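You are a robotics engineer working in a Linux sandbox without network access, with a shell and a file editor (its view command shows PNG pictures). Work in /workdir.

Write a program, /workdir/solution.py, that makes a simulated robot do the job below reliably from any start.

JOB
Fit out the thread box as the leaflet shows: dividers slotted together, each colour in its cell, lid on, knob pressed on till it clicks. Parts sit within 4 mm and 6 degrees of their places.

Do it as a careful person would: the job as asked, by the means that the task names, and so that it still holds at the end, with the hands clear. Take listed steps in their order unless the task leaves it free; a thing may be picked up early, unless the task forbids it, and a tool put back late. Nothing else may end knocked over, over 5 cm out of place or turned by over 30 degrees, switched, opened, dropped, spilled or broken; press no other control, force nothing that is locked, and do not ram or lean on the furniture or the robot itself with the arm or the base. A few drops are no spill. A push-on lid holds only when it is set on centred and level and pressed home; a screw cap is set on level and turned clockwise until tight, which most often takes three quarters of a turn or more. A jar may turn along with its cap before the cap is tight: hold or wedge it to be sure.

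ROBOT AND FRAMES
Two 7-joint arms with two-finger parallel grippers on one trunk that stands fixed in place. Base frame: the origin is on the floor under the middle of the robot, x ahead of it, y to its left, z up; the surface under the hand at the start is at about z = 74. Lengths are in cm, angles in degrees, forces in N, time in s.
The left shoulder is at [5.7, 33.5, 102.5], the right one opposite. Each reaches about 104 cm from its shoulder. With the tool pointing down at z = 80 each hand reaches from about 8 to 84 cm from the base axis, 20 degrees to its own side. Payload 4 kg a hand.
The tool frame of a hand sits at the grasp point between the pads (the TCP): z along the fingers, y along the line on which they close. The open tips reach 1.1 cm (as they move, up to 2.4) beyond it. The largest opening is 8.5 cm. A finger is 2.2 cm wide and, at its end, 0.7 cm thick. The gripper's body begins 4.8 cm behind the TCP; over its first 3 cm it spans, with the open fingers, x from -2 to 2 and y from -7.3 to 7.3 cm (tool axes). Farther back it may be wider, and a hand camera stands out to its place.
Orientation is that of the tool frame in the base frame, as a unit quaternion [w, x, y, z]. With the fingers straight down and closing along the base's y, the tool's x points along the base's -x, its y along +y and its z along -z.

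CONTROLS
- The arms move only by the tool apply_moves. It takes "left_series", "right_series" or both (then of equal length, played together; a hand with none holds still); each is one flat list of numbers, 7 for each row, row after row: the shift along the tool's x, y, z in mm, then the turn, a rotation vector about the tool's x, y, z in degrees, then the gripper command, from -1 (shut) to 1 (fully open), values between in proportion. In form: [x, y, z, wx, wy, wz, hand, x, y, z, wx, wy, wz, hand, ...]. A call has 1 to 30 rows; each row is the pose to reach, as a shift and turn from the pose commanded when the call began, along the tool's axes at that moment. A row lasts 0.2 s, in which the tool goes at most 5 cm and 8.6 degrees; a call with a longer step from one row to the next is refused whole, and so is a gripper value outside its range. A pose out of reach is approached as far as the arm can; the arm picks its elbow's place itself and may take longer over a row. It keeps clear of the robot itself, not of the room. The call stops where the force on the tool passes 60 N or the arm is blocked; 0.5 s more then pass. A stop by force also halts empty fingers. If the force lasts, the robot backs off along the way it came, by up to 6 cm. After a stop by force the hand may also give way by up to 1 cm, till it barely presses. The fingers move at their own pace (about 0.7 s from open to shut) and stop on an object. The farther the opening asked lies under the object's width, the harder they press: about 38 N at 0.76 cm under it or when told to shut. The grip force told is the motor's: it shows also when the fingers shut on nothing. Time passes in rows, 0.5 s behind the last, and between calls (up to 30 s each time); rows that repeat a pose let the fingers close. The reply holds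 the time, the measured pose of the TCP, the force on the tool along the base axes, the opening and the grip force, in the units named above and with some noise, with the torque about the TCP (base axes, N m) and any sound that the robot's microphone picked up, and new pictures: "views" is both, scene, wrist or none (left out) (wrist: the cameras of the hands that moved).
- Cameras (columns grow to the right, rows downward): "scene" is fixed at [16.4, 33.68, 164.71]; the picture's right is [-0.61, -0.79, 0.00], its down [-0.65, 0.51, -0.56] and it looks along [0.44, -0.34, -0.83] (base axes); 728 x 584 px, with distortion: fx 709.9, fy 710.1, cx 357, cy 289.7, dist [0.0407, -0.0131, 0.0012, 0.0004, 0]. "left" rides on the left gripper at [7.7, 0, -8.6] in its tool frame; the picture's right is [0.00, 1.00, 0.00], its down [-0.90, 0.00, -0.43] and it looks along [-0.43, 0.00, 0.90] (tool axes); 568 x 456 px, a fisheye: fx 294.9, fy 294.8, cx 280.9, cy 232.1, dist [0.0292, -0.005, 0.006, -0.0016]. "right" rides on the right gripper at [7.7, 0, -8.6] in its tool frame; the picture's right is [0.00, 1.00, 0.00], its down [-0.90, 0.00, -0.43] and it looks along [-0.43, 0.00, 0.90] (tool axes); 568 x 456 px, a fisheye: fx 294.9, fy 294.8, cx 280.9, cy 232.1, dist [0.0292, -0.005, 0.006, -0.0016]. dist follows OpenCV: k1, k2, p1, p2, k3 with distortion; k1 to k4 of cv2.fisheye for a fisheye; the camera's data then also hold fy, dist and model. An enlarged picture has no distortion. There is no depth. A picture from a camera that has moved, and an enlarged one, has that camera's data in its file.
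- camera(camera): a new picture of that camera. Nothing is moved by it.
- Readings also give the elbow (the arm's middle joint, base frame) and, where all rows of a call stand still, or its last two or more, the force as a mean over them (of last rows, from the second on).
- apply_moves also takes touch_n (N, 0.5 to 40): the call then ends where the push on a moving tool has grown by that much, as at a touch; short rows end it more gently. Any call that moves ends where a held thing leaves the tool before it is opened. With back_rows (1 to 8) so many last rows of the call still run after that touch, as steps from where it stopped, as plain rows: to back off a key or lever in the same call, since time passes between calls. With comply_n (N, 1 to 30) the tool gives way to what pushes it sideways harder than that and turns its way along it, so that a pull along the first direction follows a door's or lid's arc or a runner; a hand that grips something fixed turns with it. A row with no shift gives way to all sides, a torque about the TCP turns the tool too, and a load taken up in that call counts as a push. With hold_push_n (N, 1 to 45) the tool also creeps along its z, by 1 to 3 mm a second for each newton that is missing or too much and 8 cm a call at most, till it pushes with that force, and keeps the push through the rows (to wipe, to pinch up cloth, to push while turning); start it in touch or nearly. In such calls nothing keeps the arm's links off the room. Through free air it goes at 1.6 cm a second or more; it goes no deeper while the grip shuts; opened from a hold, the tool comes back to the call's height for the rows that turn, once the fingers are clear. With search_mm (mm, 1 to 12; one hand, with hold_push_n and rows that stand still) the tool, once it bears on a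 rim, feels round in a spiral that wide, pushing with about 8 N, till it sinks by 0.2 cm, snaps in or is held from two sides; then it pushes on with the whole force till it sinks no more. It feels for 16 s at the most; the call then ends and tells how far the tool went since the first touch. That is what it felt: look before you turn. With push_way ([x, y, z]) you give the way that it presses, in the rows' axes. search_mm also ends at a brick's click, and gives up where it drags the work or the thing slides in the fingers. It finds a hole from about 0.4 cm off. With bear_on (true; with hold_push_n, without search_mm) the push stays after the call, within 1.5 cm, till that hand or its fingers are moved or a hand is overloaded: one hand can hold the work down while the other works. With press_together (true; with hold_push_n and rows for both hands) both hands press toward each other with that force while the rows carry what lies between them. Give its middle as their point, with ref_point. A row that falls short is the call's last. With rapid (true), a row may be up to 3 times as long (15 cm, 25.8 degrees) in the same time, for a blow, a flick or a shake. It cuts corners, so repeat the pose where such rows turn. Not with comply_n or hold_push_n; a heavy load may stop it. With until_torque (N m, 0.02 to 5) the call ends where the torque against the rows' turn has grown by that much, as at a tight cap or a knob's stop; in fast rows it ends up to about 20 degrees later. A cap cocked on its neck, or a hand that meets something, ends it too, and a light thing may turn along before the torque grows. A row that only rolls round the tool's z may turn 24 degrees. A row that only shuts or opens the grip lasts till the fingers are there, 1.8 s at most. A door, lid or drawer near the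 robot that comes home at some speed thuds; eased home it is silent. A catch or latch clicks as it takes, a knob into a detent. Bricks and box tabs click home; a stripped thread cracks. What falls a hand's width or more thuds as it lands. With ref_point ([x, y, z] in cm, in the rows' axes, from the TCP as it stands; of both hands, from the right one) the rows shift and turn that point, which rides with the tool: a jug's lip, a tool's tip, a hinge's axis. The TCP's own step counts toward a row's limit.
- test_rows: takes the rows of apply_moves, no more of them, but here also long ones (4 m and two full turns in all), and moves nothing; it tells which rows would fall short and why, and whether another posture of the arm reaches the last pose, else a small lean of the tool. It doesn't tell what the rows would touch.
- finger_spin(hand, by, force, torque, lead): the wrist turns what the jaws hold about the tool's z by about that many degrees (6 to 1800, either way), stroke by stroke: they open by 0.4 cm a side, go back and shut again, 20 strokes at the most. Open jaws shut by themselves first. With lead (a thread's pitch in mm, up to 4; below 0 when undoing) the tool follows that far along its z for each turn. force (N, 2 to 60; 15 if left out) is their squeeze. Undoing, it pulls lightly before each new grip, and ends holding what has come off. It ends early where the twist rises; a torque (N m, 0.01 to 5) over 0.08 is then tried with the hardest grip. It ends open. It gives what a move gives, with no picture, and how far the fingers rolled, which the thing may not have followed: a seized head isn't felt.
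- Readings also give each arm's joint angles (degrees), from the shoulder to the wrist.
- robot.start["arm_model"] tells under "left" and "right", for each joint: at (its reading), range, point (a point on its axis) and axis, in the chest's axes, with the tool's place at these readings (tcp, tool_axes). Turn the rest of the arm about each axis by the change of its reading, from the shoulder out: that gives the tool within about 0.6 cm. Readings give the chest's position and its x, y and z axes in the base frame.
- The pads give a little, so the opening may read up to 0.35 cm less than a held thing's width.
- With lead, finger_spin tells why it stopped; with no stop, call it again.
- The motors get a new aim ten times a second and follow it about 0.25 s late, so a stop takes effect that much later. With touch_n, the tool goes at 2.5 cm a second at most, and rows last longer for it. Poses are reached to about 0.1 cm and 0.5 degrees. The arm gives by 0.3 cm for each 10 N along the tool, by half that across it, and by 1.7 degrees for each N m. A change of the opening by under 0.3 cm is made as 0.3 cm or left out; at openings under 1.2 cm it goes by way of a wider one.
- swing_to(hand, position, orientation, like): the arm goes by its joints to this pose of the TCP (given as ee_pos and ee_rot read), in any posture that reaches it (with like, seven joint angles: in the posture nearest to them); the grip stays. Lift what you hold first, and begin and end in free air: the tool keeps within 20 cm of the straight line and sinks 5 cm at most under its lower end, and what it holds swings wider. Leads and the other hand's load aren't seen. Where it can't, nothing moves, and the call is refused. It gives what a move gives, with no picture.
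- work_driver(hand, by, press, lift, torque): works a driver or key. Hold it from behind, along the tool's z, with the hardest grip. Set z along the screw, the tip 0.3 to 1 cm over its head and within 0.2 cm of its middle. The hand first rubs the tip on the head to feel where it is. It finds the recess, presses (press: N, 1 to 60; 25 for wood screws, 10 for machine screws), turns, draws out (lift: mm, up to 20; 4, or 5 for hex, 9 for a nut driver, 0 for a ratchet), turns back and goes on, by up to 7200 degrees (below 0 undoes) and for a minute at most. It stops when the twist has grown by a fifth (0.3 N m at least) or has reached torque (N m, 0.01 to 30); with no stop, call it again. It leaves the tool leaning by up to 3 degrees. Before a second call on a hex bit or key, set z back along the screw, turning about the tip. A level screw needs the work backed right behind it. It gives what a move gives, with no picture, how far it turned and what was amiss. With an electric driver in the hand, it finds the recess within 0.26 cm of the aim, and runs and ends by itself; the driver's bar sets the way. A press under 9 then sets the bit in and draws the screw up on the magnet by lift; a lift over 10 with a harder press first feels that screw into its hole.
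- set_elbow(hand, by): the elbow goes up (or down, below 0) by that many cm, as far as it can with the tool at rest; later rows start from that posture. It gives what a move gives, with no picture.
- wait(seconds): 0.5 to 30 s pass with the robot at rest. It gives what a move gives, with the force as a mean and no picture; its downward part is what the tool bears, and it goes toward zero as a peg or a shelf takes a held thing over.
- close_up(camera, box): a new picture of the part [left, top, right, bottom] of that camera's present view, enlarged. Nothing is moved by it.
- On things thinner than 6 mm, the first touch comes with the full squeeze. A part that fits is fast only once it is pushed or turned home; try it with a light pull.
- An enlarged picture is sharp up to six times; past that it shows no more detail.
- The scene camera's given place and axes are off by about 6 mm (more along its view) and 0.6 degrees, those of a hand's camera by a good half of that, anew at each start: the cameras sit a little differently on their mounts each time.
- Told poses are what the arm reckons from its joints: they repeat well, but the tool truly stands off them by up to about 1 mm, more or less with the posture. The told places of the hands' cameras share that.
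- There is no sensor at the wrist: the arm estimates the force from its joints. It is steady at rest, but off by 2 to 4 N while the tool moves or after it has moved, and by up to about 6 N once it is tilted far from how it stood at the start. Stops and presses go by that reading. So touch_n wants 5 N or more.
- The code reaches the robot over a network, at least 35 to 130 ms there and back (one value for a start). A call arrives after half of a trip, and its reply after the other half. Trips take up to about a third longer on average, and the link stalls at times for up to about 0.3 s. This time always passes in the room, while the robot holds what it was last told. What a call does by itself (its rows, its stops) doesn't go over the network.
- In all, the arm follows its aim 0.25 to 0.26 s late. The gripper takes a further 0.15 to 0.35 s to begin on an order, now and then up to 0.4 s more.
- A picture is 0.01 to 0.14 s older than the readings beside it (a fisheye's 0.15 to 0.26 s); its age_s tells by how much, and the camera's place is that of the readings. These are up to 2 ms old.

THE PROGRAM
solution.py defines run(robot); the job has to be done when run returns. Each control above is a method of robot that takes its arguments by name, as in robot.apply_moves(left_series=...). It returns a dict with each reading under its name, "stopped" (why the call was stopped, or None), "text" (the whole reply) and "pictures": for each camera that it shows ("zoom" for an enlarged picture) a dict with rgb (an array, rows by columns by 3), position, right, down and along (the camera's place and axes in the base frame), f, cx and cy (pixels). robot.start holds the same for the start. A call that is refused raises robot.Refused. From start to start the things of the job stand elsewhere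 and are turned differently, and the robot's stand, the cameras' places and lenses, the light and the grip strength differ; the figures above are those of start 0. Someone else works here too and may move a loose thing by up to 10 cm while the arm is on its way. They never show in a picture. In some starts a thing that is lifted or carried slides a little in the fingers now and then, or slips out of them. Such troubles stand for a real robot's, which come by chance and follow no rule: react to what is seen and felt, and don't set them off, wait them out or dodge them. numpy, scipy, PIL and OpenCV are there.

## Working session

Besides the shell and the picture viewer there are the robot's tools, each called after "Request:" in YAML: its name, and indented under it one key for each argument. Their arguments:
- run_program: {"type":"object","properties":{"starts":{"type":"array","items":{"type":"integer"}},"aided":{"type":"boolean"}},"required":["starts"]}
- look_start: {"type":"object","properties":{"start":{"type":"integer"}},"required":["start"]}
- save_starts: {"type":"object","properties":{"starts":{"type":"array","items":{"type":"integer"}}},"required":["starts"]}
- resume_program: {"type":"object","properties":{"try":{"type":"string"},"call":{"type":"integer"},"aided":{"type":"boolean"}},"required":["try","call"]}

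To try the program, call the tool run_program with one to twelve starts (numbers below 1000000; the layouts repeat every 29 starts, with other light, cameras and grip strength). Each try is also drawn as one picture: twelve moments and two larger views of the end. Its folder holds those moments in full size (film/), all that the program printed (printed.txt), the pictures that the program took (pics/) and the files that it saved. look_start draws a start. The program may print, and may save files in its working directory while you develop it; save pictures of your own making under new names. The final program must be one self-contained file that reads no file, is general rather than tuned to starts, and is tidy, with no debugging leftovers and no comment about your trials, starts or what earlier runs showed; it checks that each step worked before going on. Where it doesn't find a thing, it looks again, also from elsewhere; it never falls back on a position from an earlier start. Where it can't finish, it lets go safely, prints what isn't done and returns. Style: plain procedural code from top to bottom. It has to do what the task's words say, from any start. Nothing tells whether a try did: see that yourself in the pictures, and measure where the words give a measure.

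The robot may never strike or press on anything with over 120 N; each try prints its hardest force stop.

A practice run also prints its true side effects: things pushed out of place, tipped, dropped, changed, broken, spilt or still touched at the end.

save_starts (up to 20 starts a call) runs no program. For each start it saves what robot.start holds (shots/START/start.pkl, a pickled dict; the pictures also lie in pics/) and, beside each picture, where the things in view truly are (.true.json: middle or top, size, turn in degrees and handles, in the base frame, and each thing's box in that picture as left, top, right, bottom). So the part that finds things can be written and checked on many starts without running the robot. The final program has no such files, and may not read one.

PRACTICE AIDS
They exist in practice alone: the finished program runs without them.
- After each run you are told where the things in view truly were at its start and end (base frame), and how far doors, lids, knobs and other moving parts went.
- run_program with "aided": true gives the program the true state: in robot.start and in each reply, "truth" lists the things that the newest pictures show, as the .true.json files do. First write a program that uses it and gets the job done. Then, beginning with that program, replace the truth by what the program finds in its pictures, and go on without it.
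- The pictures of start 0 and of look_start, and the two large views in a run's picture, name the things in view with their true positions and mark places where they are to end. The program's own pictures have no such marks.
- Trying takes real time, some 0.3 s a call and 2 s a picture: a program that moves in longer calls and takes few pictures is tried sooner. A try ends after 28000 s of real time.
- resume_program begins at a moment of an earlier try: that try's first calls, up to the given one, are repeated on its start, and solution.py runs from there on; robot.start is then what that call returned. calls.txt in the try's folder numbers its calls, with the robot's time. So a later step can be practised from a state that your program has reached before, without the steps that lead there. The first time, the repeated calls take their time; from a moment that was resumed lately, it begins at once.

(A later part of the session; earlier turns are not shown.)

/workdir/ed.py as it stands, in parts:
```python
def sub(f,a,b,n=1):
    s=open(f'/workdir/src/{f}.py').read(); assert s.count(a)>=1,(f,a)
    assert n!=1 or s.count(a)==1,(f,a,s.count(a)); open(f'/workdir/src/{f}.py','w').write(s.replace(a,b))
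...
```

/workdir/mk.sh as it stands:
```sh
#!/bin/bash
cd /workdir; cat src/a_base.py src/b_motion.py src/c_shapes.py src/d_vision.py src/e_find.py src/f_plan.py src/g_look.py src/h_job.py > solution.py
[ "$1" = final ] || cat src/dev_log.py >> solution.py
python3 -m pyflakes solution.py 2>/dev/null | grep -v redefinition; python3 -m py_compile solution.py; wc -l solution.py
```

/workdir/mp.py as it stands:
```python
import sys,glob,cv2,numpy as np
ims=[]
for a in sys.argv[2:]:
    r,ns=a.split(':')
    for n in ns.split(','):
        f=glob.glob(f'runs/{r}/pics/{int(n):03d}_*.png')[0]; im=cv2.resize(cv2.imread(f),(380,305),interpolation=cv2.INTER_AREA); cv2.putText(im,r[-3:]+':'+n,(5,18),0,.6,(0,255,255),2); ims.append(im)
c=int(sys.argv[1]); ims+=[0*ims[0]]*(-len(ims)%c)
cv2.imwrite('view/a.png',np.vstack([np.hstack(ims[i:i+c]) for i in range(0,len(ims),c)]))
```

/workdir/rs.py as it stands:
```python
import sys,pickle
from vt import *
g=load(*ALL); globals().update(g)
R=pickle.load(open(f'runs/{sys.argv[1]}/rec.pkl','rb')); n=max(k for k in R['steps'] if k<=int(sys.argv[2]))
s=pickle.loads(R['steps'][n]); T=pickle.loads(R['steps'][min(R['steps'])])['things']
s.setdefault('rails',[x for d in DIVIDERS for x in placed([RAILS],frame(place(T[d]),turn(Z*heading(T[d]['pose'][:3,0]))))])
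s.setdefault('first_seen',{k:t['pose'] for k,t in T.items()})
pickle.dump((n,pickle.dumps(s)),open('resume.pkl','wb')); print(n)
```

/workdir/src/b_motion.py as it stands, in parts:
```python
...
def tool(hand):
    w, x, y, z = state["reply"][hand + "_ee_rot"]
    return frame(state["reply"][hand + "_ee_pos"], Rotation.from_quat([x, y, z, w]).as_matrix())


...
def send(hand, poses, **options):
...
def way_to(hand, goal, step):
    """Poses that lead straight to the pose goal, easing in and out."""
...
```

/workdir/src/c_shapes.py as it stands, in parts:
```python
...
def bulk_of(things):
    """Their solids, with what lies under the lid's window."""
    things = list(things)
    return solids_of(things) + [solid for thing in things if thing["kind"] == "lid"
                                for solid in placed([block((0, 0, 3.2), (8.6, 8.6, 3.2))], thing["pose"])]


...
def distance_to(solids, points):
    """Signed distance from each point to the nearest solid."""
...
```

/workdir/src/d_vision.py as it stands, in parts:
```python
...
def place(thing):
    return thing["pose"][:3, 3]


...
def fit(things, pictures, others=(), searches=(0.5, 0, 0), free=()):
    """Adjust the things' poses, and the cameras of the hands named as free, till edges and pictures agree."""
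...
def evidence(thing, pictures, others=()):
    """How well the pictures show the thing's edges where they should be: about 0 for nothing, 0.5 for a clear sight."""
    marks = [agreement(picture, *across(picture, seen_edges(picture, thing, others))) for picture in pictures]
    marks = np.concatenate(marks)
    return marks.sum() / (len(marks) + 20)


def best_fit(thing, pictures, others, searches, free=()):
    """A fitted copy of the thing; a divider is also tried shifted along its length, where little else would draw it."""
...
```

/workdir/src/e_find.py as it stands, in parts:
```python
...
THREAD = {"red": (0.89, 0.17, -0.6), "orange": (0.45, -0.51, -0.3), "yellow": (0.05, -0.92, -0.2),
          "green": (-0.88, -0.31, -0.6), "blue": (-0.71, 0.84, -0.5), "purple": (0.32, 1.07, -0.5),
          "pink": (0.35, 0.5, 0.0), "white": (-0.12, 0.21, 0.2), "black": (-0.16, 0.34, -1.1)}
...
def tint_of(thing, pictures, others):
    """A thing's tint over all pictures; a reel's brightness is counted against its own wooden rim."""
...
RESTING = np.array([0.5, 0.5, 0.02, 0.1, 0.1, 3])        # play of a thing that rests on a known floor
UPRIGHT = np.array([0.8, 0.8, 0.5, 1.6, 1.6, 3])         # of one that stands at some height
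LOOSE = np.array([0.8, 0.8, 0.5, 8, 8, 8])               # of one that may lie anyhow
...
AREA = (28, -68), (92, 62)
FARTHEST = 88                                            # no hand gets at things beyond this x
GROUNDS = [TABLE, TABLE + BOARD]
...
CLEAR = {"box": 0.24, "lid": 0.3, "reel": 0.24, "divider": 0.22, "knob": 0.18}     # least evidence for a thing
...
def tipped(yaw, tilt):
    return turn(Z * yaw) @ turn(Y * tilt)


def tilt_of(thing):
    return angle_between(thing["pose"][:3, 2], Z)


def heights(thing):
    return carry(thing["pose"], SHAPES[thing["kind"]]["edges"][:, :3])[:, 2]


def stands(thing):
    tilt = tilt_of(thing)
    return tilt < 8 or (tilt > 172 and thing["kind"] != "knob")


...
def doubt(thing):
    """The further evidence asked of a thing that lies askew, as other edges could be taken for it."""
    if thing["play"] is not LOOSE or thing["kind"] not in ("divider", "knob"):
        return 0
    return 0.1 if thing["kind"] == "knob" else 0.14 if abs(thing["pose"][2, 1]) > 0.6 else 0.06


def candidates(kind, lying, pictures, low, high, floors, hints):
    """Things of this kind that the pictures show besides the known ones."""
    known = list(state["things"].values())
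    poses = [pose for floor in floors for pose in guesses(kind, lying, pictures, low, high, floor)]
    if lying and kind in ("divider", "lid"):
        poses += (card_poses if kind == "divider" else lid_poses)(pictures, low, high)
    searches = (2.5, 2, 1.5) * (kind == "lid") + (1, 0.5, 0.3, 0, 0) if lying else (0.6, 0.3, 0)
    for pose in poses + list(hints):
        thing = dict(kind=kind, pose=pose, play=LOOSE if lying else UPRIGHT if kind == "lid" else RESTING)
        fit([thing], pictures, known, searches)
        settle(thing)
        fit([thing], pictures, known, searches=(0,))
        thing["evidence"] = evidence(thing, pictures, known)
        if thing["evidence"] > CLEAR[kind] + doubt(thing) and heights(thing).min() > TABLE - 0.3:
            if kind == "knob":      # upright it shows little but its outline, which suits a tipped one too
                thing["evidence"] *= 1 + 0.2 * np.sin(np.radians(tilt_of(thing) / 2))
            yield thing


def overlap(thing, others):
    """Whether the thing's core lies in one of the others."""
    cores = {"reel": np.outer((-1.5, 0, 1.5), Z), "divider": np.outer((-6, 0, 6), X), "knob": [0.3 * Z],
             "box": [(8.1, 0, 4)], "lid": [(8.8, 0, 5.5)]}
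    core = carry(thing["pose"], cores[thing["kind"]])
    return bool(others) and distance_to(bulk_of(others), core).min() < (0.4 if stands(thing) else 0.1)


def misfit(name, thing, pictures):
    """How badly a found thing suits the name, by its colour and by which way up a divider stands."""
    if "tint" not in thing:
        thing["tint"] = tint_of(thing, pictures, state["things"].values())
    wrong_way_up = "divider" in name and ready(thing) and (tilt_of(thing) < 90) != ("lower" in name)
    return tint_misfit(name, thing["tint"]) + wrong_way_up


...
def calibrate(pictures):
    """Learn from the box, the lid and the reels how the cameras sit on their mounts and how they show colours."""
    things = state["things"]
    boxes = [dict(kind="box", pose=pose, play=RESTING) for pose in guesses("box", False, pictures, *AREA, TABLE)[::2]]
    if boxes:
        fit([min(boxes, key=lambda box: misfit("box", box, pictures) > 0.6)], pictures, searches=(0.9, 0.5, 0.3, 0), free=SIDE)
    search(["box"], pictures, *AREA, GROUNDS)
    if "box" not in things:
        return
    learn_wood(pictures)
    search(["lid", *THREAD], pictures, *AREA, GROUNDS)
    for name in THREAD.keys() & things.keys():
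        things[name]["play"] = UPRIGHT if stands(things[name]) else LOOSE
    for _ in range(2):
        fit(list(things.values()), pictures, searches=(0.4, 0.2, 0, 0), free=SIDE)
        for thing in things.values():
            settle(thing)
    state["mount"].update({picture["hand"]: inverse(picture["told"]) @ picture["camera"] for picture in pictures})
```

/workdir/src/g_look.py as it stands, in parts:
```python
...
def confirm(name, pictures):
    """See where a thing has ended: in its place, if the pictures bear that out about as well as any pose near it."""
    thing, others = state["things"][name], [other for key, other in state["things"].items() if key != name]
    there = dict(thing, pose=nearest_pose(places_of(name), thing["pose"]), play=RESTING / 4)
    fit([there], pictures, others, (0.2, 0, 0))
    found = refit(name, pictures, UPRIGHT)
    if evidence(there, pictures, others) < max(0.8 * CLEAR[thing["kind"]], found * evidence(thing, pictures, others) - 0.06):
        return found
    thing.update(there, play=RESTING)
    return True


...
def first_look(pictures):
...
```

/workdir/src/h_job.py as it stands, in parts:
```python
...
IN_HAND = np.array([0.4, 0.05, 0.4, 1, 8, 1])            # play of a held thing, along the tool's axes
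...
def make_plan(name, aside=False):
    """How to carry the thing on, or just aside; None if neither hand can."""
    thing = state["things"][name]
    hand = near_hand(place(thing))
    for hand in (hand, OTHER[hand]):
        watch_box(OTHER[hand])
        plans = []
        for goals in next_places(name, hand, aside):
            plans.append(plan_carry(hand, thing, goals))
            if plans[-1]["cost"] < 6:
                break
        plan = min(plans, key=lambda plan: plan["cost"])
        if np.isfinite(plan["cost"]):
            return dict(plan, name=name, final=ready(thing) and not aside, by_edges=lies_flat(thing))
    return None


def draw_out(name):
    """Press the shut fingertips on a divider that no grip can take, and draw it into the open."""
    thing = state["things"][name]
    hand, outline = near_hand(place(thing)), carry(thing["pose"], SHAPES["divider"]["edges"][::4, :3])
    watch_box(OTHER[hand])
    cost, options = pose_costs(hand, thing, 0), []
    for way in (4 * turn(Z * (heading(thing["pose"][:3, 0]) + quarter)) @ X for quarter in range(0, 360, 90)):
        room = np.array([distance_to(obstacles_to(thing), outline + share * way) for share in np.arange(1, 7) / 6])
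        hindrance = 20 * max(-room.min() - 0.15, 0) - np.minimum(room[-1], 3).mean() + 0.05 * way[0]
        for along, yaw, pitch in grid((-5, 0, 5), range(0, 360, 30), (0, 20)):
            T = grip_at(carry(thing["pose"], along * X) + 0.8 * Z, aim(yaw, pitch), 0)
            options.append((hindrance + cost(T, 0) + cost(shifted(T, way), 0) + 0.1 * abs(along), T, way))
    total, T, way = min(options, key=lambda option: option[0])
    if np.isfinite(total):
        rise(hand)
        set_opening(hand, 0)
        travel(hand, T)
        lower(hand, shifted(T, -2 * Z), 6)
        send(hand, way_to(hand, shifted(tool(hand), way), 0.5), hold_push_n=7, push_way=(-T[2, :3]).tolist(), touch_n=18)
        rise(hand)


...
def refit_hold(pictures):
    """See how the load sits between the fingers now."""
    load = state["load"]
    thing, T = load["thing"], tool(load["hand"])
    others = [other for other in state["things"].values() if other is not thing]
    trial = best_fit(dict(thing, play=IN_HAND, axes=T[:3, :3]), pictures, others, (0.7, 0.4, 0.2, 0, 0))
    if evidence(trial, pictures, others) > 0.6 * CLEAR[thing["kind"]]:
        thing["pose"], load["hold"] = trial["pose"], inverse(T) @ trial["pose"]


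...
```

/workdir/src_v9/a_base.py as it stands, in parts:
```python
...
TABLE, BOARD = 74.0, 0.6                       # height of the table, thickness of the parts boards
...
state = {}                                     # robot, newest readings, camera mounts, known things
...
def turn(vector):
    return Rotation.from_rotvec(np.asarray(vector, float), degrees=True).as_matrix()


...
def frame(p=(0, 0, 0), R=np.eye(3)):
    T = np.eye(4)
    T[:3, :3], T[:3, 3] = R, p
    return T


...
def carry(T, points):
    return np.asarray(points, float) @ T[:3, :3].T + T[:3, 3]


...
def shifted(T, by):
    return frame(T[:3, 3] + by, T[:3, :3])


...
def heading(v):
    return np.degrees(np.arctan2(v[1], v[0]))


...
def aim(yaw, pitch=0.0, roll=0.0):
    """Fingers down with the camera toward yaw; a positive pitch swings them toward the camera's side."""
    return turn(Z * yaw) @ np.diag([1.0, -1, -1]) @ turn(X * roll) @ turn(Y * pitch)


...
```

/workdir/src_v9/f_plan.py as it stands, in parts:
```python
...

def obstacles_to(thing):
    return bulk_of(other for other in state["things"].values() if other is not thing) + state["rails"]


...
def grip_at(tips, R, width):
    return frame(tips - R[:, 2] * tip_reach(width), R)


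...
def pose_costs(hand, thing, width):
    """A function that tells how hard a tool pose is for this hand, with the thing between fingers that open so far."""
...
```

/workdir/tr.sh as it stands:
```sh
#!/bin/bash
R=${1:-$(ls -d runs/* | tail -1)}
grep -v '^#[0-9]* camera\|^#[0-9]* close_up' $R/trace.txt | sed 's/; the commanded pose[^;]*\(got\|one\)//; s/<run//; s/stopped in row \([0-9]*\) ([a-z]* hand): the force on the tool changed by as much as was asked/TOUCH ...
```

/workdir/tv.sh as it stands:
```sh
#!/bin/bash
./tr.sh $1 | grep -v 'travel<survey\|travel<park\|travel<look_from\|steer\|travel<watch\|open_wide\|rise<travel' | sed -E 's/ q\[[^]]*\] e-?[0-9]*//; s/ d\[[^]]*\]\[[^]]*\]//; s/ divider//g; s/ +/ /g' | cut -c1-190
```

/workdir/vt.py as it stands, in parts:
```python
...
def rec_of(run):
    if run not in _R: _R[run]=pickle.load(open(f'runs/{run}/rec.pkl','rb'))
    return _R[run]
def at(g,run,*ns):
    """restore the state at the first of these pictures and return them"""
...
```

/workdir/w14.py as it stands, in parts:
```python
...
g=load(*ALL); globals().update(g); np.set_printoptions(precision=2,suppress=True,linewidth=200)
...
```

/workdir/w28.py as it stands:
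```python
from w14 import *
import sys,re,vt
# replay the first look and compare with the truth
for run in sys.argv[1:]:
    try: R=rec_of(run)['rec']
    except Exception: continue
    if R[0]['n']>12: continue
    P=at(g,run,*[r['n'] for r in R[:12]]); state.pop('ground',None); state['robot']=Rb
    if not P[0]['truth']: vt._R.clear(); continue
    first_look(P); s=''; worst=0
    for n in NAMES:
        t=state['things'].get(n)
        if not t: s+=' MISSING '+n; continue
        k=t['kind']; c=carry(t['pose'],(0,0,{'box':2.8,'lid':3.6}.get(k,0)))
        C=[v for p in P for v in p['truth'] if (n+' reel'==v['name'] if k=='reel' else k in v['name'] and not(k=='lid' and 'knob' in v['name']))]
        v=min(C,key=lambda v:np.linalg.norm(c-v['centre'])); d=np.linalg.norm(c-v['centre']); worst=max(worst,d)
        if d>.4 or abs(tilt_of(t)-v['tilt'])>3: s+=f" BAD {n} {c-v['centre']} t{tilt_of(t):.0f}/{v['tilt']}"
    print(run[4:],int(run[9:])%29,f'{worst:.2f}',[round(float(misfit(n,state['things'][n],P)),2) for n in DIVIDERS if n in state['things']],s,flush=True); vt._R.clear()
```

```bash
cd /workdir && cat vt.py; cat > w30.py <<'E'
from w14 import *
import sys,vt
run='042_start425'
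R=rec_of(run)['rec']; ns=[r['n'] for r in R[:12]]
P=at(g,run,*ns); state.pop('ground',None); state['robot']=Rb
_s=g['search']
def search(names,pictures,*a,**k):
    _s(names,pictures,*a,**k)
g['search']=search
first_look(P)
state['things'].pop('white')
for lying in (False,True):
  for t in candidates('reel',lying,P,*AREA,GROUNDS,()):
    if not overlap(t,list(state['things'].values())): print(lying,place(t),round(tilt_of(t)),round(t['evidence'],2),round(misfit('white',t,P),2),t['tint'],t['play'] is LOOSE)
t=dict(kind='reel',pose=frame((52.3,20,75.75),tipped(0,90)),play=RESTING)
for yaw in (0,90):
  t['pose']=frame((52.3,20,75.75),tipped(yaw,90)); fit([t],P,list(state['things'].values()),(.3,0,0)); print(place(t),evidence(t,P,list(state['things'].values())),tint_of(t,P,state['things'].values()))
print(ns)
E
OMP_NUM_THREADS=1 python3 w30.py; python3 mp.py 3 042_start425:$(python3 -c "
from vt import *
R=rec_of('042_start425')['rec']; print(','.join(str(R[i]['n']) for i in (0,1,2,4,5,8)))")
```

```text
# offline helpers for vision tests
import sys,pickle,glob,time,cv2,numpy as np
def load(*names):
    g={}
    for n in names: exec(compile(open(f'src/{n}.py').read(),f'src/{n}.py','exec'),g)
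    return g
def pics_of(g,L):
    P=[]
    for l in L:
        h=l['hand']; x,y,z,w=g['Rotation'].from_matrix(l['tool'][:3,:3]).as_quat()
        g['state']['reply']={h+'_ee_rot':(w,x,y,z),h+'_ee_pos':l['tool'][:3,3],h+'_finger_gap':l['gap']}; o=g['OTHER'][h]; g['state']['reply'].update({o+'_ee_rot':(0,1,0,0),o+'_ee_pos':(34,31*g['SIDE'][o],106),o+'_finger_gap':8.5})
        P.append(g['picture_from'](l['pic'],h))
    return P
def survey_log(s):
    return pickle.load(open(sorted(glob.glob(f'runs/*_start{s}/log.pkl'))[-1],'rb'))
def truth_of(L):
    T={}
    for l in L:
        for t in l['truth'] or []: T[t['name']+(str(round(t['centre'][0])) if 'div' in t['name'] else '')]=t
    return T
def overlay(g,p,things,others=(),sc=2,gam=.7):
    im=(255*(p['rgb'][:,:,::-1]/255)**gam).astype(np.uint8); im=cv2.resize(im,None,fx=sc,fy=sc,interpolation=cv2.INTER_CUBIC)
    for t in things:
        E=g['seen_edges'](p,t,[*things,*others])
        for u in g['project'](p,E[:,:3]): cv2.circle(im,tuple(np.round(((u+.5)*sc-.5)*16).astype(int).tolist()),10,(0,0,255),-1,cv2.LINE_AA,4)
    return im
def crop(g,p,things,c,half=4.5,size=260,others=(),draw=True):
    u=g['project'](p,np.array([c],float))[0]; r=half*p['focal'][0]/np.linalg.norm(g['eye_of'](p)-c); s=size/2/r
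    M=np.array([[s,0,size/2-s*u[0]],[0,s,size/2-s*u[1]]])
    im=cv2.warpAffine((255*(p['rgb'][:,:,::-1]/255)**.7).astype(np.uint8),M,(size,size),flags=cv2.INTER_CUBIC)
    for t in things if draw else []:
        E=g['seen_edges'](p,t,[*things,*others])
        for v in g['project'](p,E[:,:3]): cv2.circle(im,tuple(np.round((M@[*v,1])*16).astype(int).tolist()),10,(0,0,255),-1,cv2.LINE_AA,4)
    return im
ALL=('a_base','b_motion','c_shapes','d_vision','e_find','f_plan','g_look','h_job')
_R={}
def rec_of(run):
    if run not in _R: _R[run]=pickle.load(open(f'runs/{run}/rec.pkl','rb'))
    return _R[run]
def at(g,run,*ns):
    """restore the state at the first of these pictures and return them"""
    R=rec_of(run); P=[]; files=sorted(glob.glob(f'runs/{run}/pics/*.png'),key=lambda f:int(f.split('/')[-1].split('_')[0]))[-len(R['rec']):]
    for n in ns[::-1]:
        i,r=next((i,r) for i,r in enumerate(R['rec']) if r['n']==n)
        g['state'].update(pickle.loads(r['state']),reply=r['reply'],ground=R['ground'])
        assert r['hand'] in files[i] or 'zoom' in files[i],(files[i],r['hand'])
        p=g['picture_from'](dict(r['data'],rgb=cv2.imread(files[i])[:,:,::-1].copy()),r['hand']); p['truth']=r['reply'].get('truth'); p['n']=n; P.insert(0,p)
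    return P
def true_thing(g,P,name,near):
    k=g['kind_of'](name); off={'box':2.8,'lid':3.6}.get(k,0)
    C=[v for p in P for v in p['truth'] or [] if (name+' reel'==v['name'] if k=='reel' else k in v['name'] and not(k=='lid' and 'knob' in v['name']))]
    v=min(C,key=lambda v:np.linalg.norm(near-v['centre']))
    return dict(kind=k,pose=g['frame'](np.array(v['centre'])-[0,0,off],g['turn']((0,0,v['yaw']))@g['turn']((v['tilt'],0,0))))
True [52.31 19.99 75.76] 90 0.36 0.03 [-0.14  0.24  0.2 ] False
True [52.31 19.99 75.76] 90 0.35 0.03 [-0.14  0.24  0.2 ] False
True [ 91.81 -15.04  77.09] 91 0.26 0.05 [-0.13  0.19  0.34] True
True [ 83.03 -50.91  76.35] 90 0.25 13.04 [9. 9. 9.] False
[52.31 19.99 75.76] 0.35564901977484104 [-0.14  0.24  0.2 ]
[52.02 20.2  75.75] 0.008252413187999857 [-0.14  0.24  0.89]
[4, 6, 8, 10, 12, 14, 17, 19, 21, 23, 25, 27]Traceback (most recent call last):
  File "/workdir/mp.py", line 6, in <module>
    f=glob.glob(f'runs/{r}/pics/{int(n):03d}_*.png')[0]; im=cv2.resize(cv2.imread(f),(380,305),interpolation=cv2.INTER_AREA); cv2.putText(im,r[-3:]+':'+n,(5,18),0,.6,(0,255,255),2); ims.append(im)
      ~~~~~~~~~~~~~~~~~~~~~~~~~~~~~~~~~~~~~~~~~~~~~~^^^
IndexError: list index out of range
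```

View /workdir/view/a.png

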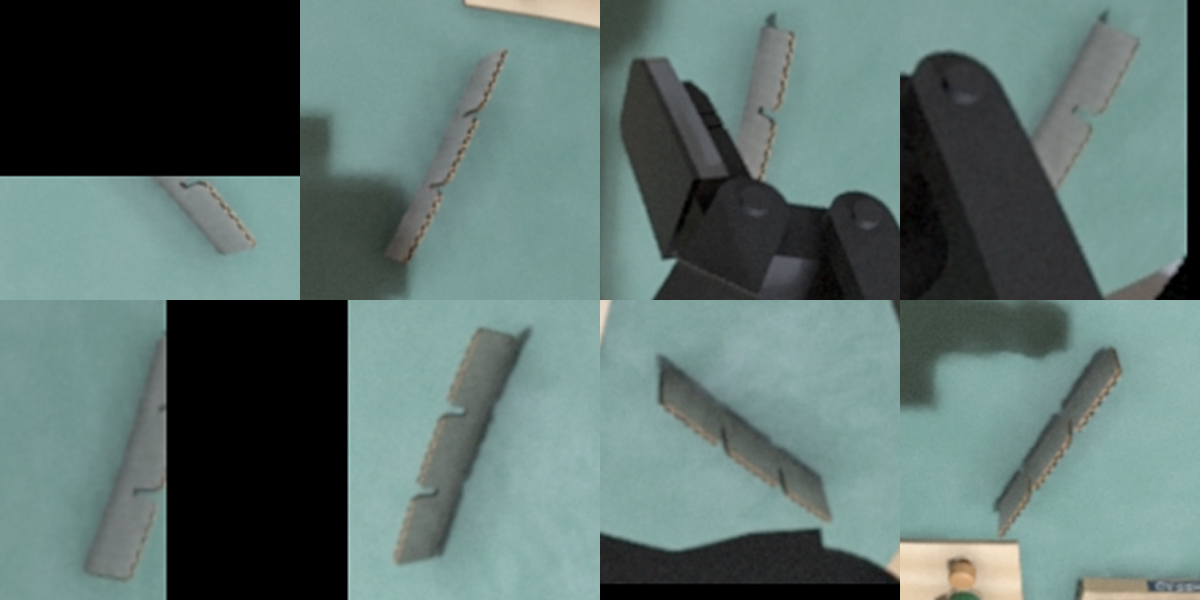

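```bash
cd /workdir && sed -n '1,189p' src/c_shapes.py | grep -n -A14 "def bulk_of\|def solids_of\|def distance_to"; grep -n -B1 -A32 "^SHAPES" src/c_shapes.py | cut -c1-170; ./tv.sh runs/042_start427 | sed -n '76,92p'; cat ed.py
```

```text
102:def solids_of(things):
103-    return [solid for thing in things for solid in placed(SHAPES[thing["kind"]]["solids"], thing["pose"])]
104-
105-
106:def bulk_of(things):
107-    """Their solids, with what lies under the lid's window."""
108-    things = list(things)
109-    return solids_of(things) + [solid for thing in things if thing["kind"] == "lid"
110-                                for solid in placed([block((0, 0, 3.2), (8.6, 8.6, 3.2))], thing["pose"])]
111-
112-
113-def edges_of(thing, eye):
114-    """Edge samples of a thing in the base frame, for a camera at eye."""
115-    shape, pose = SHAPES[thing["kind"]], thing["pose"]
116-    eye = carry(inverse(pose), eye)
117-    if thing["kind"] == "divider" and abs(unit(eye)[1]) < 0.11:      # edge on, only its flutes show
118-        return shape["edges"][:0]
119-    parts = [shape["edges"]]
120-    for radius, low, high in shape["barrels"]:
--
170:def distance_to(solids, points):
171-    """Signed distance from each point to the nearest solid."""
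172-    out, halves, drums = in_solids(solids, points)
173-    out = abs(out)
174-    out[drums, :, 0], out[drums, :, 1] = np.hypot(out[drums, :, 0], out[drums, :, 1]), -9
175-    out -= halves
176-    return (np.linalg.norm(np.maximum(out, 0), axis=-1) + np.minimum(out.max(-1), 0)).min(0)
177-
178-
179-def hidden(solids, eye, points, margin):
180-    """Which points the solids, grown by margin, hide from the eye."""
181-    start, halves, drums = in_solids(solids, points)
182-    way, halves = in_solids(solids, eye[None])[0] - start, halves + margin
183-    with np.errstate(all="ignore"):
184-        near, far = -halves / abs(way) - start / way, halves / abs(way) - start / way
76-# "barrels" are round sides, whose outline depends on where they are seen from.
77:SHAPES = {
78-    "box": dict(
79-        solids=[block((0, 0, 1), (9.5, 9.5, 1))] + all_round(block((8.12, 0, 3.6), (0.22, 8.34, 1.6)))
80-        + all_round(block((8, 0, 5.4), (0.1, 8.1, 0.2))),
81-        edges=np.vstack([oblong(7.9, 7.9, 5.6), oblong(8.34, 8.34, 5.2), oblong(7.9, 7.9, 2.03), oblong(8.36, 8.36, 2.03),
82-                         oblong(9.5, 9.5, 2), guide_edges()]),
83-        barrels=[]),
84-    "lid": dict(
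85-        solids=all_round(block((8.8, 0, 3.2), (0.2, 9, 3.2))) + all_round(block((8.3, 0, 6.3), (0.7, 9, 0.12)))
86-        + [drum(0.9, 6.3, 6.5), drum(0.25, 6.5, 7.2)],
87-        edges=np.vstack([oblong(9, 9, 6.44), oblong(7.6, 7.6, 6.44), oblong(9, 9, 0), circle(0.9, 6.5)]),
88-        barrels=[]),
89-    "divider": dict(solids=[block((0, 0, 0), (7.8, 0.2, 1.8))], edges=divider_edges(), barrels=[]),
90-    "reel": dict(
91-        solids=[drum(1.6, -2.9, 2.9), drum(1.75, 2.6, 2.85), drum(1.75, -2.85, -2.6)],
92-        edges=mirrored(np.vstack([circle(1.42, 2.9, 40), circle(1.73, 2.8, 24), circle(1.67, 2.6, 24)]), Z),
93-        barrels=[(1.6, -2.4, 2.4)]),
94-    "knob": dict(
95-        solids=[drum(1.13, -0.12, 1.03), drum(0.65, -1.1, -0.12)],
96-        edges=np.vstack([circle(1.14, 1.02), circle(1.16, -0.1), circle(0.65, -1.1, 16), circle(0.22, -1.1, 12)]),
97-        barrels=[(1.2, 0.0, 0.9), (0.65, -1.05, -0.15)]),
98-}
99-RAILS = block((0, 0, -1.3), (6.25, 0.62, 0.5))      # the rack's pair of rails round a divider's foot
100-
101-
102-def solids_of(things):
103-    return [solid for thing in things for solid in placed(SHAPES[thing["kind"]]["solids"], thing["pose"])]
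104-
105-
106-def bulk_of(things):
107-    """Their solids, with what lies under the lid's window."""
108-    things = list(things)
109-    return solids_of(things) + [solid for thing in things if thing["kind"] == "lid"
 refit [128] OK ev0.23 moved2.85 second lower [79.4 25.98 76.4 ] y89.9 t0.0 | err[ 1.4 2.78 -0. ] y-90.0 t13
#129 t368 travel<close_in l n3 p[74.25, 26.14, 85.51] y-90p19r-8 F[1.8, -2.9, 0.9] g2.6/0 
 refit [130] OK ev0.18 moved2.06 second lower [80.07 27.93 76.4 ] y90.8 t0.0 | err[-1.73 4.73 -0. ] y-90.0 t167
#131 t369 travel<close_in l n3 p[79.5, 28.23, 85.47] y-89p20r-8 F[-0.4, -2.7, 0.6] g2.6/0 
#132 t372 lower<take l n13 {'touch_n': 8} p[79.47, 28.25, 81.16] y-89p20r-8 F[0.9, -2.2, 0.4] g2.6/0 
#133 t374 lower<take l n7 {'touch_n': 8} p[79.5, 28.22, 80.49] y-89p20r-8 F[1.4, -2.9, 2.6] g2.6/0 TOUCH6 
SETBACK the fingers met something at the second lower
 refit [139, 141, 143] FAILED ev0.06 moved0.00 second lower [80.07 27.93 76.4 ] y90.8 t0.0 | err[-1.73 4.63 -0. ] y-90.0 t167
STOCK [] missing; wall -64.5
 orange [52.43 17.45 75.75] y89.5 t90.0 | err[ 0.03 -0.05 0.05] y90.0 t90 ev0.35
 blue [67.92 6.13 75.75] y174.8 t90.0 | err[ 0.02 -0.07 0.05] y175.0 t90 ev0.34
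 second lower [77.87 23.25 76.89] y90.0 t20.1 | err[-0.13 0.05 0.49] y-90.0 t13 ev0.30
STEP at 177
INSPECT 177 second lower [77.86 23.22 76.97] y90.2 t19.5 | err[-0.14 0.02 0.57] y-90.0 t13 ev0.33
PLAN second lower left cost 1.1 final True from second lower [77.86 23.22 76.97] y90.2 t19.5 | err[-0.14 0.02 0.57] y-90.0 t13
#191 t560 set_opening<take l n4 p[67.93, 5.61, 89.55] y45p45r-0 F[-1.4, -2.6, -0.3] g2.0/0 
#192 t564 travel<close_in l n17 p[85.38, 23.47, 85.53] y90p-18r19 F[0.5, -2.7, 1.8] g2.0/0 
def sub(f,a,b,n=1):
    s=open(f'/workdir/src/{f}.py').read(); assert s.count(a)>=1,(f,a)
    assert n!=1 or s.count(a)==1,(f,a,s.count(a)); open(f'/workdir/src/{f}.py','w').write(s.replace(a,b))
def cut(f,a,b,new):
    s=open(f'/workdir/src/{f}.py').read(); i=s.index(a); j=s.index(b,i) if b else len(s); open(f'/workdir/src/{f}.py','w').write(s[:i]+new+s[j:])
```

```bash
cd /workdir && cp -r src src_v10 && cat > e43.py <<'E'
from ed import *
sub('e_find','''        if thing["evidence"] > CLEAR[kind] + doubt(thing) and heights(thing).min() > TABLE - 0.3:''',
'''        if thing["evidence"] > CLEAR[kind] + doubt(thing) and heights(thing).min() > TABLE - 0.3 and place(thing)[0] < FARTHEST:''')
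sub('e_find','''    return bool(others) and distance_to(bulk_of(others), core).min() < (0.4 if stands(thing) else 0.1)''',
'''    room = 1 if thing["kind"] == "reel" else 0.4 if stands(thing) else 0.1
    return bool(others) and distance_to(bulk_of(others), core).min() < room''')
sub('e_find','''    search(["lid", *THREAD], pictures, *AREA, GROUNDS)
    for name in THREAD.keys() & things.keys():
        things[name]["play"] = UPRIGHT if stands(things[name]) else LOOSE''','''    search(["lid", *THREAD], pictures, *AREA, GROUNDS, [[False]])
    for name in THREAD.keys() & things.keys():
        things[name]["play"] = UPRIGHT''')
E
python3 e43.py && ./mk.sh && export OMP_NUM_THREADS=1 && (timeout 570 python3 w28.py $(cd runs; ls -d 042_* 041_* | head -9) > o1.txt 2>&1 & timeout 570 python3 w28.py $(cd runs; ls -d 042_* 041_* | tail -9) > o2.txt 2>&1; wait); cat o1.txt o2.txt
```

```text
1944 solution.py
start340 21 0.17 [0.2, 0.06, 0.08, 0.13] 
start350 2 0.20 [0.16, 0.03, 0.07, 0.11] 
start351 3 0.18 [0.16, 0.02, 0.06, 0.05] 
start367 19 0.14 [0.22, 0.04, 0.08, 0.08] 
start379 2 0.11 [0.04, 0.14, 0.14, 0.14] 
start380 3 0.09 [0.18, 0.11, 0.1, 0.11] 
start408 2 0.14 [0.09, 0.08, 0.11, 0.15] 
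start409 3 0.26 [0.23, 0.08, 0.05, 0.05] 
start416 10 0.07 [0.14, 0.03, 0.08, 0.16] 
start417 11 0.10 [0.13, 0.06, 0.08, 0.06] 
start418 12 0.12 [0.14, 0.22, 0.05, 0.09] 
start419 13 0.11 [0.17, 0.03, 0.02, 0.08] 
start420 14 0.12 [0.11, 0.05, 0.1, 0.12] 
start425 19 0.10 [0.2, 0.08, 0.06, 0.03] 
start427 21 0.25 [0.2, 0.02, 0.06, 0.07] 
start431 25 0.19 [0.25, 0.21, 0.05, 0.08] 
start432 26 0.16 [0.23, 0.05, 0.04, 0.06] 
start433 27 0.33 [0.13, 0.23, 0.09, 0.1]  BAD knob [-0.11  0.31 -0.01] t0/180
```

```bash
cd /workdir && for r in 041_start340 041_start350 039_start340; do echo == $r; ./tv.sh runs/$r | grep -E "draw_out|PLAN none|INSPECT" | grep -v "rise\|set_opening" | cut -c1-175 | head -16; done; python3 rs.py 041_start340 313
```

```text
== 041_start340
INSPECT 89 first lower [74.76 23.25 76.19] y90.1 t8.6 | err[-0.14 -0.05 -0.21] y-90.0 t0 ev0.43
INSPECT 206 first upper [78.07 16.98 75.95] y107.5 t90.4 | err[-0.03 -0.02 0.05] y-73.0 t90 ev0.59
INSPECT 313 second upper [80.63 20.35 75.6 ] y89.7 t62.6 | err[ 0.03 0.05 -0. ] y-90.0 t64 ev0.53
PLAN none second upper
#330 t911 travel<draw_out l n26 p[79.8, 15.22, 85.32] y-0p20r-0 F[-3.5, -2.7, 0.9] g0.0/19 
#331 t916 lower<draw_out l n25 {'touch_n': 6} p[79.8, 15.33, 78.1] y-0p20r-0 F[-0.9, -1.9, 1.6] g0.0/19 TOUCH23 
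#332 t919 draw_out<plan_to_make_room l n10 {'hold_push_n': 7, 'touch_n': 18} p[79.66, 11.29, 77.26] y-0p20r-0 F[-3.2, -1.9, 1.5] g0.0/18 
INSPECT 376 second upper [80.92 19.85 75.6 ] y89.7 t65.2 | err[ 0.02 -0.05 -0. ] y-90.0 t64 ev0.53
PLAN none second upper
#393 t1111 travel<draw_out l n29 p[80.24, 15.3, 85.21] y-30p20r-0 F[-2.5, -2.1, 2.0] g0.0/20 
#394 t1116 lower<draw_out l n24 {'touch_n': 6} p[80.1, 15.31, 78.08] y-30p20r0 F[-2.5, -2.0, 1.7] g0.0/20 TOUCH22 
#395 t1119 draw_out<plan_to_make_room l n10 {'hold_push_n': 7, 'touch_n': 18} p[80.1, 11.47, 77.84] y-30p20r-0 F[-5.1, 1.9, 6.9] g0.0/21 
INSPECT 442 second upper [81.33 18.89 75.62] y88.4 t64.0 | err[ 0.03 -0.01 0.02] y-91.0 t64 ev0.53
PLAN none second upper
#458 t1309 travel<draw_out l n26 p[80.52, 19.04, 85.25] y0p20r-0 F[-1.4, -2.7, 0.2] g0.0/20 
#459 t1314 lower<draw_out l n24 {'touch_n': 6} p[80.49, 18.86, 78.14] y0p20r-0 F[-2.4, -2.6, 1.5] g0.0/20 TOUCH22 
== 041_start350
INSPECT 251 first upper [80.21 31.07 75.57] y89.8 t115.4 | err[ 0.11 -0.03 -0.03] y-90.0 t117 ev0.46
PLAN none first upper
INSPECT 323 first upper [80.09 31.07 75.62] y89.8 t115.2 | err[ 0.09 -0.03 0.02] y-90.0 t116 ev0.47
PLAN none first upper
INSPECT 357 first upper [80.1 31.1 75.65] y89.8 t115.4 ev0.46
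PLAN none first upper
#377 t1057 travel<draw_out l n22 p[79.36, 25.73, 85.23] y30p20r-0 F[-0.9, -0.6, 0.6] g0.0/22 
#378 t1062 lower<draw_out l n24 {'touch_n': 6} p[79.48, 25.67, 78.85] y30p20r0 F[1.1, 2.2, 0.4] g0.0/22 TOUCH20 
#379 t1064 draw_out<plan_to_make_room l n11 {'hold_push_n': 7, 'touch_n': 18} p[79.51, 21.6, 77.25] y30p20r0 F[-0.8, 1.6, 6.1] g0.0/17 
INSPECT 428 first upper [80.29 30.17 75.69] y89.9 t114.2 ev0.48
PLAN none first upper
#444 t1267 travel<draw_out l n23 p[79.59, 24.93, 85.24] y30p20r-0 F[-0.7, 1.1, -0.8] g0.0/20 
#445 t1272 lower<draw_out l n24 {'touch_n': 6} p[79.59, 24.68, 78.45] y30p20r-0 F[-2.0, 1.0, -0.7] g0.0/20 TOUCH21 
#446 t1275 draw_out<plan_to_make_room l n11 {'hold_push_n': 7, 'touch_n': 18} p[79.59, 21.07, 77.25] y30p20r-0 F[-1.7, 4.7, 3.8] g0.0/17 
INSPECT 492 first upper [80.49 29.96 75.6 ] y88.1 t115.2 ev0.48
PLAN none first upper
== 039_start340
INSPECT 89 first lower [74.96 23.28 76.41] y90.0 t0.0 | err[ 0.06 -0.02 0.01] y-90.0 t0 ev0.35
INSPECT 201 first upper [78.36 18.37 75.9 ] y104.9 t90.0 | err[ 0.06 -0.03 -0. ] y-75.0 t90 ev0.57
INSPECT 304 second upper [86.21 20.59 75.91] y98.7 t91.0 | err[ 0.01 -0.01 0.01] y-82.0 t90 ev0.61
PLAN none second upper
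#320 t835 travel<draw_out l n26 p[84.58, 25.6, 85.1] y-0p20r-0 F[-0.8, -0.6, -0.9] g0.0/19 
#321 t840 lower<draw_out l n23 {'touch_n': 6} p[84.63, 25.63, 78.25] y-0p20r-0 F[-1.0, -0.2, 1.1] g0.0/19 TOUCH21 
#322 t843 draw_out<plan_to_make_room l n11 {'hold_push_n': 7, 'touch_n': 18} p[81.07, 24.95, 77.88] y0p21r0 F[1.2, -1.3, 7.4] g0.0/15 
INSPECT 421 second upper [82.92 20.17 75.98] y97.6 t105.0 | err[ 0.02 0.07 -0.02] y-83.0 t106 ev0.59
313
```

```bash
cd /workdir && cat > e44.py <<'E'
from ed import *
sub('h_job','''    cost, options = pose_costs(hand, thing, 0), []
    for way in (4 * turn(Z * (heading(thing["pose"][:3, 0]) + quarter)) @ X for quarter in range(0, 360, 90)):
        room = np.array([distance_to(obstacles_to(thing), outline + share * way) for share in np.arange(1, 7) / 6])
        hindrance = 20 * max(-room.min() - 0.15, 0) - np.minimum(room[-1], 3).mean() + 0.05 * way[0]
''','''    cost, options = pose_costs(hand, thing, 0), []
    far = place(thing)[0] > 77      # then it has to come nearer, over the rack's rails if need be
    obstacles = bulk_of(others_than(thing)) if far else obstacles_to(thing)
    for way in (4 * turn(Z * (heading(thing["pose"][:3, 0]) + quarter)) @ X for quarter in range(0, 360, 90)):
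        room = np.array([distance_to(obstacles, outline + share * way) for share in np.arange(1, 7) / 6])
        hindrance = 20 * max(-room.min() - 0.15, 0) - np.minimum(room[-1], 3).mean() + (1 if far else 0.05) * way[0]
''')
sub('h_job','hold_push_n=7, push_way','hold_push_n=4, push_way')
sub('f_plan','''def obstacles_to(thing):
    return bulk_of(other for other in state["things"].values() if other is not thing) + state["rails"]
''','''def others_than(thing):
    return [other for other in state["things"].values() if other is not thing]


def obstacles_to(thing):
    return bulk_of(others_than(thing)) + state["rails"]
''')
sub('h_job','''    others = [other for other in state["things"].values() if other is not thing]
    trial = best_fit(dict(thing, play=IN_HAND''','''    others = others_than(thing)
    trial = best_fit(dict(thing, play=IN_HAND''')
sub('g_look','''    others = [other for other in state["things"].values() if other is not thing]
''','''    others = others_than(thing)
''')
sub('g_look','''    thing, others = state["things"][name], [other for key, other in state["things"].items() if key != name]
''','''    thing = state["things"][name]
    others = others_than(thing)
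''')
E
python3 e44.py && echo "dict(only=DIVIDERS)" > inject.txt && ./mk.sh && cat rs.py && python3 rs.py 041_start340 313
```

```text
1951 solution.py
import sys,pickle
from vt import *
g=load(*ALL); globals().update(g)
R=pickle.load(open(f'runs/{sys.argv[1]}/rec.pkl','rb')); n=max(k for k in R['steps'] if k<=int(sys.argv[2]))
s=pickle.loads(R['steps'][n]); T=pickle.loads(R['steps'][min(R['steps'])])['things']
s.setdefault('rails',[x for d in DIVIDERS for x in placed([RAILS],frame(place(T[d]),turn(Z*heading(T[d]['pose'][:3,0]))))])
s.setdefault('first_seen',{k:t['pose'] for k,t in T.items()})
pickle.dump((n,pickle.dumps(s)),open('resume.pkl','wb')); print(n)
313
```

Request:
resume_program:
  try: "041_start340"
  call: 313
  aided: true

```text
start 340: the program ran to its end; ended at 1572 s after 245 calls; force stops 0; side effects: none; picture: runs/043_start340/film.png
truly, at the start (base frame, cm): thread box middle [66.0, -8.1, 76.8], turned 96.0 degrees; slotted divider middle [74.9, 23.2, 76.4], turned -90.0 degrees; slotted divider middle [78.7, 23.2, 76.4], turned -90.0 degrees; slotted divider middle [82.5, 23.2, 76.4], turned -90.0 degrees; slotted divider middle [86.3, 23.2, 76.4], turned -90.0 degrees; red reel middle [60.8, 26.6, 77.5], turned -90.0 degrees; orange reel middle [52.4, 17.5, 75.7], turned 90.0 degrees; yellow reel middle [60.8, 33.2, 77.5], turned -90.0 degrees; green reel middle [59.2, -47.8, 77.5], turned 163.0 degrees; blue reel middle [67.9, 6.2, 75.7], turned 175.0 degrees; purple reel middle [61.6, -27.0, 77.5], turned 93.0 degrees; pink reel middle [69.3, 19.2, 77.5], turned -75.0 degrees; white reel middle [62.3, 9.9, 77.5], turned -156.0 degrees; black reel middle [68.3, 26.6, 77.5], turned -90.0 degrees; window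 lid middle [78.2, -43.7, 78.2], turned -43.0 degrees; lid knob middle [60.6, -37.1, 75.7], turned 46.0 degrees
truly, at the end (base frame, cm): thread box middle [65.3, -7.7, 76.8], turned 96.0 degrees; slotted divider middle [62.6, -8.0, 77.8], turned -84.0 degrees; slotted divider middle [68.0, -7.3, 77.8], turned -84.0 degrees; slotted divider middle [65.0, -5.0, 77.8], turned 6.0 degrees; slotted divider middle [65.6, -10.3, 77.8], turned 7.0 degrees; red reel middle [59.6, 26.6, 77.5], turned -90.0 degrees; orange reel middle [52.4, 17.5, 75.7], turned 90.0 degrees; yellow reel middle [59.6, 33.3, 77.5], turned -90.0 degrees; green reel middle [59.2, -47.8, 77.5], turned 163.0 degrees; blue reel middle [67.9, 6.2, 75.7], turned 176.0 degrees; purple reel middle [61.6, -27.0, 77.5], turned 93.0 degrees; pink reel middle [68.0, 19.2, 77.5], turned -75.0 degrees; white reel middle [61.0, 9.9, 77.5], turned -155.0 degrees; black reel middle [67.1, 26.5, 77.5], turned -91.0 degrees; window lid middle [78.2, -43.7, 78.2], turned -43.0 degrees; lid knob middle [60.6, -37.1, 75.7], turned 46.0 degrees
Setback: no hand can get at the second upper divider.
Setback: no hand can get at the second upper divider.
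Setback: no hand can get at the second upper divider.
The thread box is fitted out.
```

```bash
cd /workdir && ./tv.sh runs/043_start340 | grep -E "draw_out|PLAN|INSPECT|STOCK|SETB|FAIL|^ second" | grep -v "rise\|set_opening" | cut -c1-175 | head -40
```

```text
INSPECT 313 second upper [80.58 20.33 75.58] y90.1 t64.6 | err[-0.02 0.03 -0.02] y-90.0 t64 ev0.52
PLAN none second upper
#330 t883 travel<draw_out l n22 p[79.92, 14.94, 85.33] y30p20r0 F[-0.7, -2.2, -1.2] g0.0/19 
#331 t888 lower<draw_out l n25 {'touch_n': 6} p[79.9, 14.87, 78.14] y30p20r0 F[-2.4, -1.7, 0.6] g0.0/19 TOUCH22 
#332 t891 draw_out<plan_to_make_room l n10 {'hold_push_n': 4, 'touch_n': 18} p[76.01, 14.93, 77.2] y30p21r0 F[1.7, -1.4, 3.6] g0.0/19 
SETBACK no hand can get at the second upper
STOCK [] missing; wall -64.5
 second upper [80.7 20.32 75.62] y89.2 t63.1 | err[0.1 0.02 0.02] y-90.0 t64 ev0.48
INSPECT 376 second upper [80.61 20.32 75.62] y89.8 t64.8 | err[0.01 0.02 0.02] y-90.0 t64 ev0.54
PLAN none second upper
#393 t1088 travel<draw_out l n23 p[79.92, 14.83, 85.22] y30p20r-0 F[-3.0, -0.6, 0.1] g0.0/18 
#394 t1093 lower<draw_out l n24 {'touch_n': 6} p[79.82, 14.88, 78.1] y30p20r0 F[-3.2, -1.9, -0.3] g0.0/18 TOUCH22 
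#395 t1096 draw_out<plan_to_make_room l n10 {'hold_push_n': 4, 'touch_n': 18} p[75.99, 14.89, 77.21] y30p21r0 F[0.4, -1.3, 3.7] g0.0/15 
SETBACK no hand can get at the second upper
STOCK [] missing; wall -64.5
 second upper [79.92 20.24 75.6 ] y88.9 t63.0 | err[ 0.02 0.04 -0. ] y-91.0 t64 ev0.49
INSPECT 442 second upper [79.92 20.22 75.61] y89.1 t64.7 | err[0.02 0.02 0.01] y-91.0 t64 ev0.54
PLAN none second upper
#458 t1292 travel<draw_out l n22 p[79.12, 14.84, 85.26] y30p20r0 F[-2.0, -1.2, -1.1] g0.0/20 
#459 t1297 lower<draw_out l n24 {'touch_n': 6} p[79.12, 14.83, 78.13] y30p20r-0 F[-2.7, -1.9, 0.7] g0.0/20 TOUCH22 
#460 t1300 draw_out<plan_to_make_room l n11 {'hold_push_n': 4, 'touch_n': 18} p[75.33, 14.85, 77.2] y30p20r0 F[2.8, -1.8, 4.2] g0.0/16 
SETBACK no hand can get at the second upper
STOCK [] missing; wall -64.5
 second upper [79.61 20.22 75.65] y89.0 t65.1 | err[0.01 0.02 0.05] y-91.0 t64 ev0.54
INSPECT 505 second upper [79.63 20.2 75.65] y89.0 t64.2 | err[ 0.03 -0. 0.05] y-91.0 t64 ev0.53
PLAN second upper left cost 4.7 final False from second upper [79.63 20.2 75.65] y89.0 t64.2 | err[ 0.03 -0. 0.05] y-91.0 t64
```

```bash
cd /workdir && cat > e45.py <<'E'
from ed import *
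sub('h_job','''grip_at(carry(thing["pose"], along * X) + 0.8 * Z, aim(yaw, pitch), 0)''','''grip_at(carry(thing["pose"], along * X) - 0.3 * way + 0.8 * Z, aim(yaw, pitch), 0)''')
sub('h_job','''        send(hand, way_to(hand, shifted(tool(hand), way), 0.5), hold_push_n=4, push_way''','''        send(hand, [tool(hand)] * 5 + way_to(hand, shifted(tool(hand), way), 0.3), hold_push_n=5, push_way''')
E
python3 e45.py && ./mk.sh && python3 rs.py 041_start340 313
```

```text
1951 solution.py
313
```

Request:
resume_program:
  try: "041_start340"
  call: 313
  aided: true

```text
start 340: the program ran to its end; ended at 1801 s after 315 calls; force stops 0; side effects: none; picture: runs/044_start340/film.png
truly, at the start (base frame, cm): thread box middle [66.0, -8.1, 76.8], turned 96.0 degrees; slotted divider middle [74.9, 23.2, 76.4], turned -90.0 degrees; slotted divider middle [78.7, 23.2, 76.4], turned -90.0 degrees; slotted divider middle [82.5, 23.2, 76.4], turned -90.0 degrees; slotted divider middle [86.3, 23.2, 76.4], turned -90.0 degrees; red reel middle [60.8, 26.6, 77.5], turned -90.0 degrees; orange reel middle [52.4, 17.5, 75.7], turned 90.0 degrees; yellow reel middle [60.8, 33.2, 77.5], turned -90.0 degrees; green reel middle [59.2, -47.8, 77.5], turned 163.0 degrees; blue reel middle [67.9, 6.2, 75.7], turned 175.0 degrees; purple reel middle [61.6, -27.0, 77.5], turned 93.0 degrees; pink reel middle [69.3, 19.2, 77.5], turned -75.0 degrees; white reel middle [62.3, 9.9, 77.5], turned -156.0 degrees; black reel middle [68.3, 26.6, 77.5], turned -90.0 degrees; window lid middle [78.2, -43.7, 78.2], turned -43.0 degrees; lid knob middle [60.6, -37.1, 75.7], turned 46.0 degrees
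truly, at the end (base frame, cm): thread box middle [65.3, -7.7, 76.8], turned 96.0 degrees; slotted divider middle [62.6, -8.0, 77.8], turned -83.0 degrees; slotted divider middle [67.9, -7.3, 77.8], turned -84.0 degrees; slotted divider middle [64.9, -5.0, 77.8], turned 6.0 degrees; slotted divider middle [65.6, -10.3, 77.8], turned 7.0 degrees; red reel middle [57.9, 26.6, 77.5], turned -91.0 degrees; orange reel middle [50.6, 17.6, 75.7], turned 89.0 degrees; yellow reel middle [58.0, 33.3, 77.5], turned -91.0 degrees; green reel middle [59.2, -47.8, 77.5], turned 163.0 degrees; blue reel middle [67.9, 6.2, 75.7], turned 176.0 degrees; purple reel middle [61.6, -27.0, 77.5], turned 93.0 degrees; pink reel middle [66.3, 19.2, 77.5], turned -75.0 degrees; white reel middle [59.3, 9.9, 77.5], turned -155.0 degrees; black reel middle [65.4, 26.5, 77.5], turned -91.0 degrees; window lid middle [78.2, -43.7, 78.2], turned -43.0 degrees; lid knob middle [60.6, -37.1, 75.7], turned 46.0 degrees
Setback: no hand can get at the second upper divider.
Setback: no hand can get at the second upper divider.
Setback: no hand can get at the second upper divider.
The thread box is fitted out.
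```

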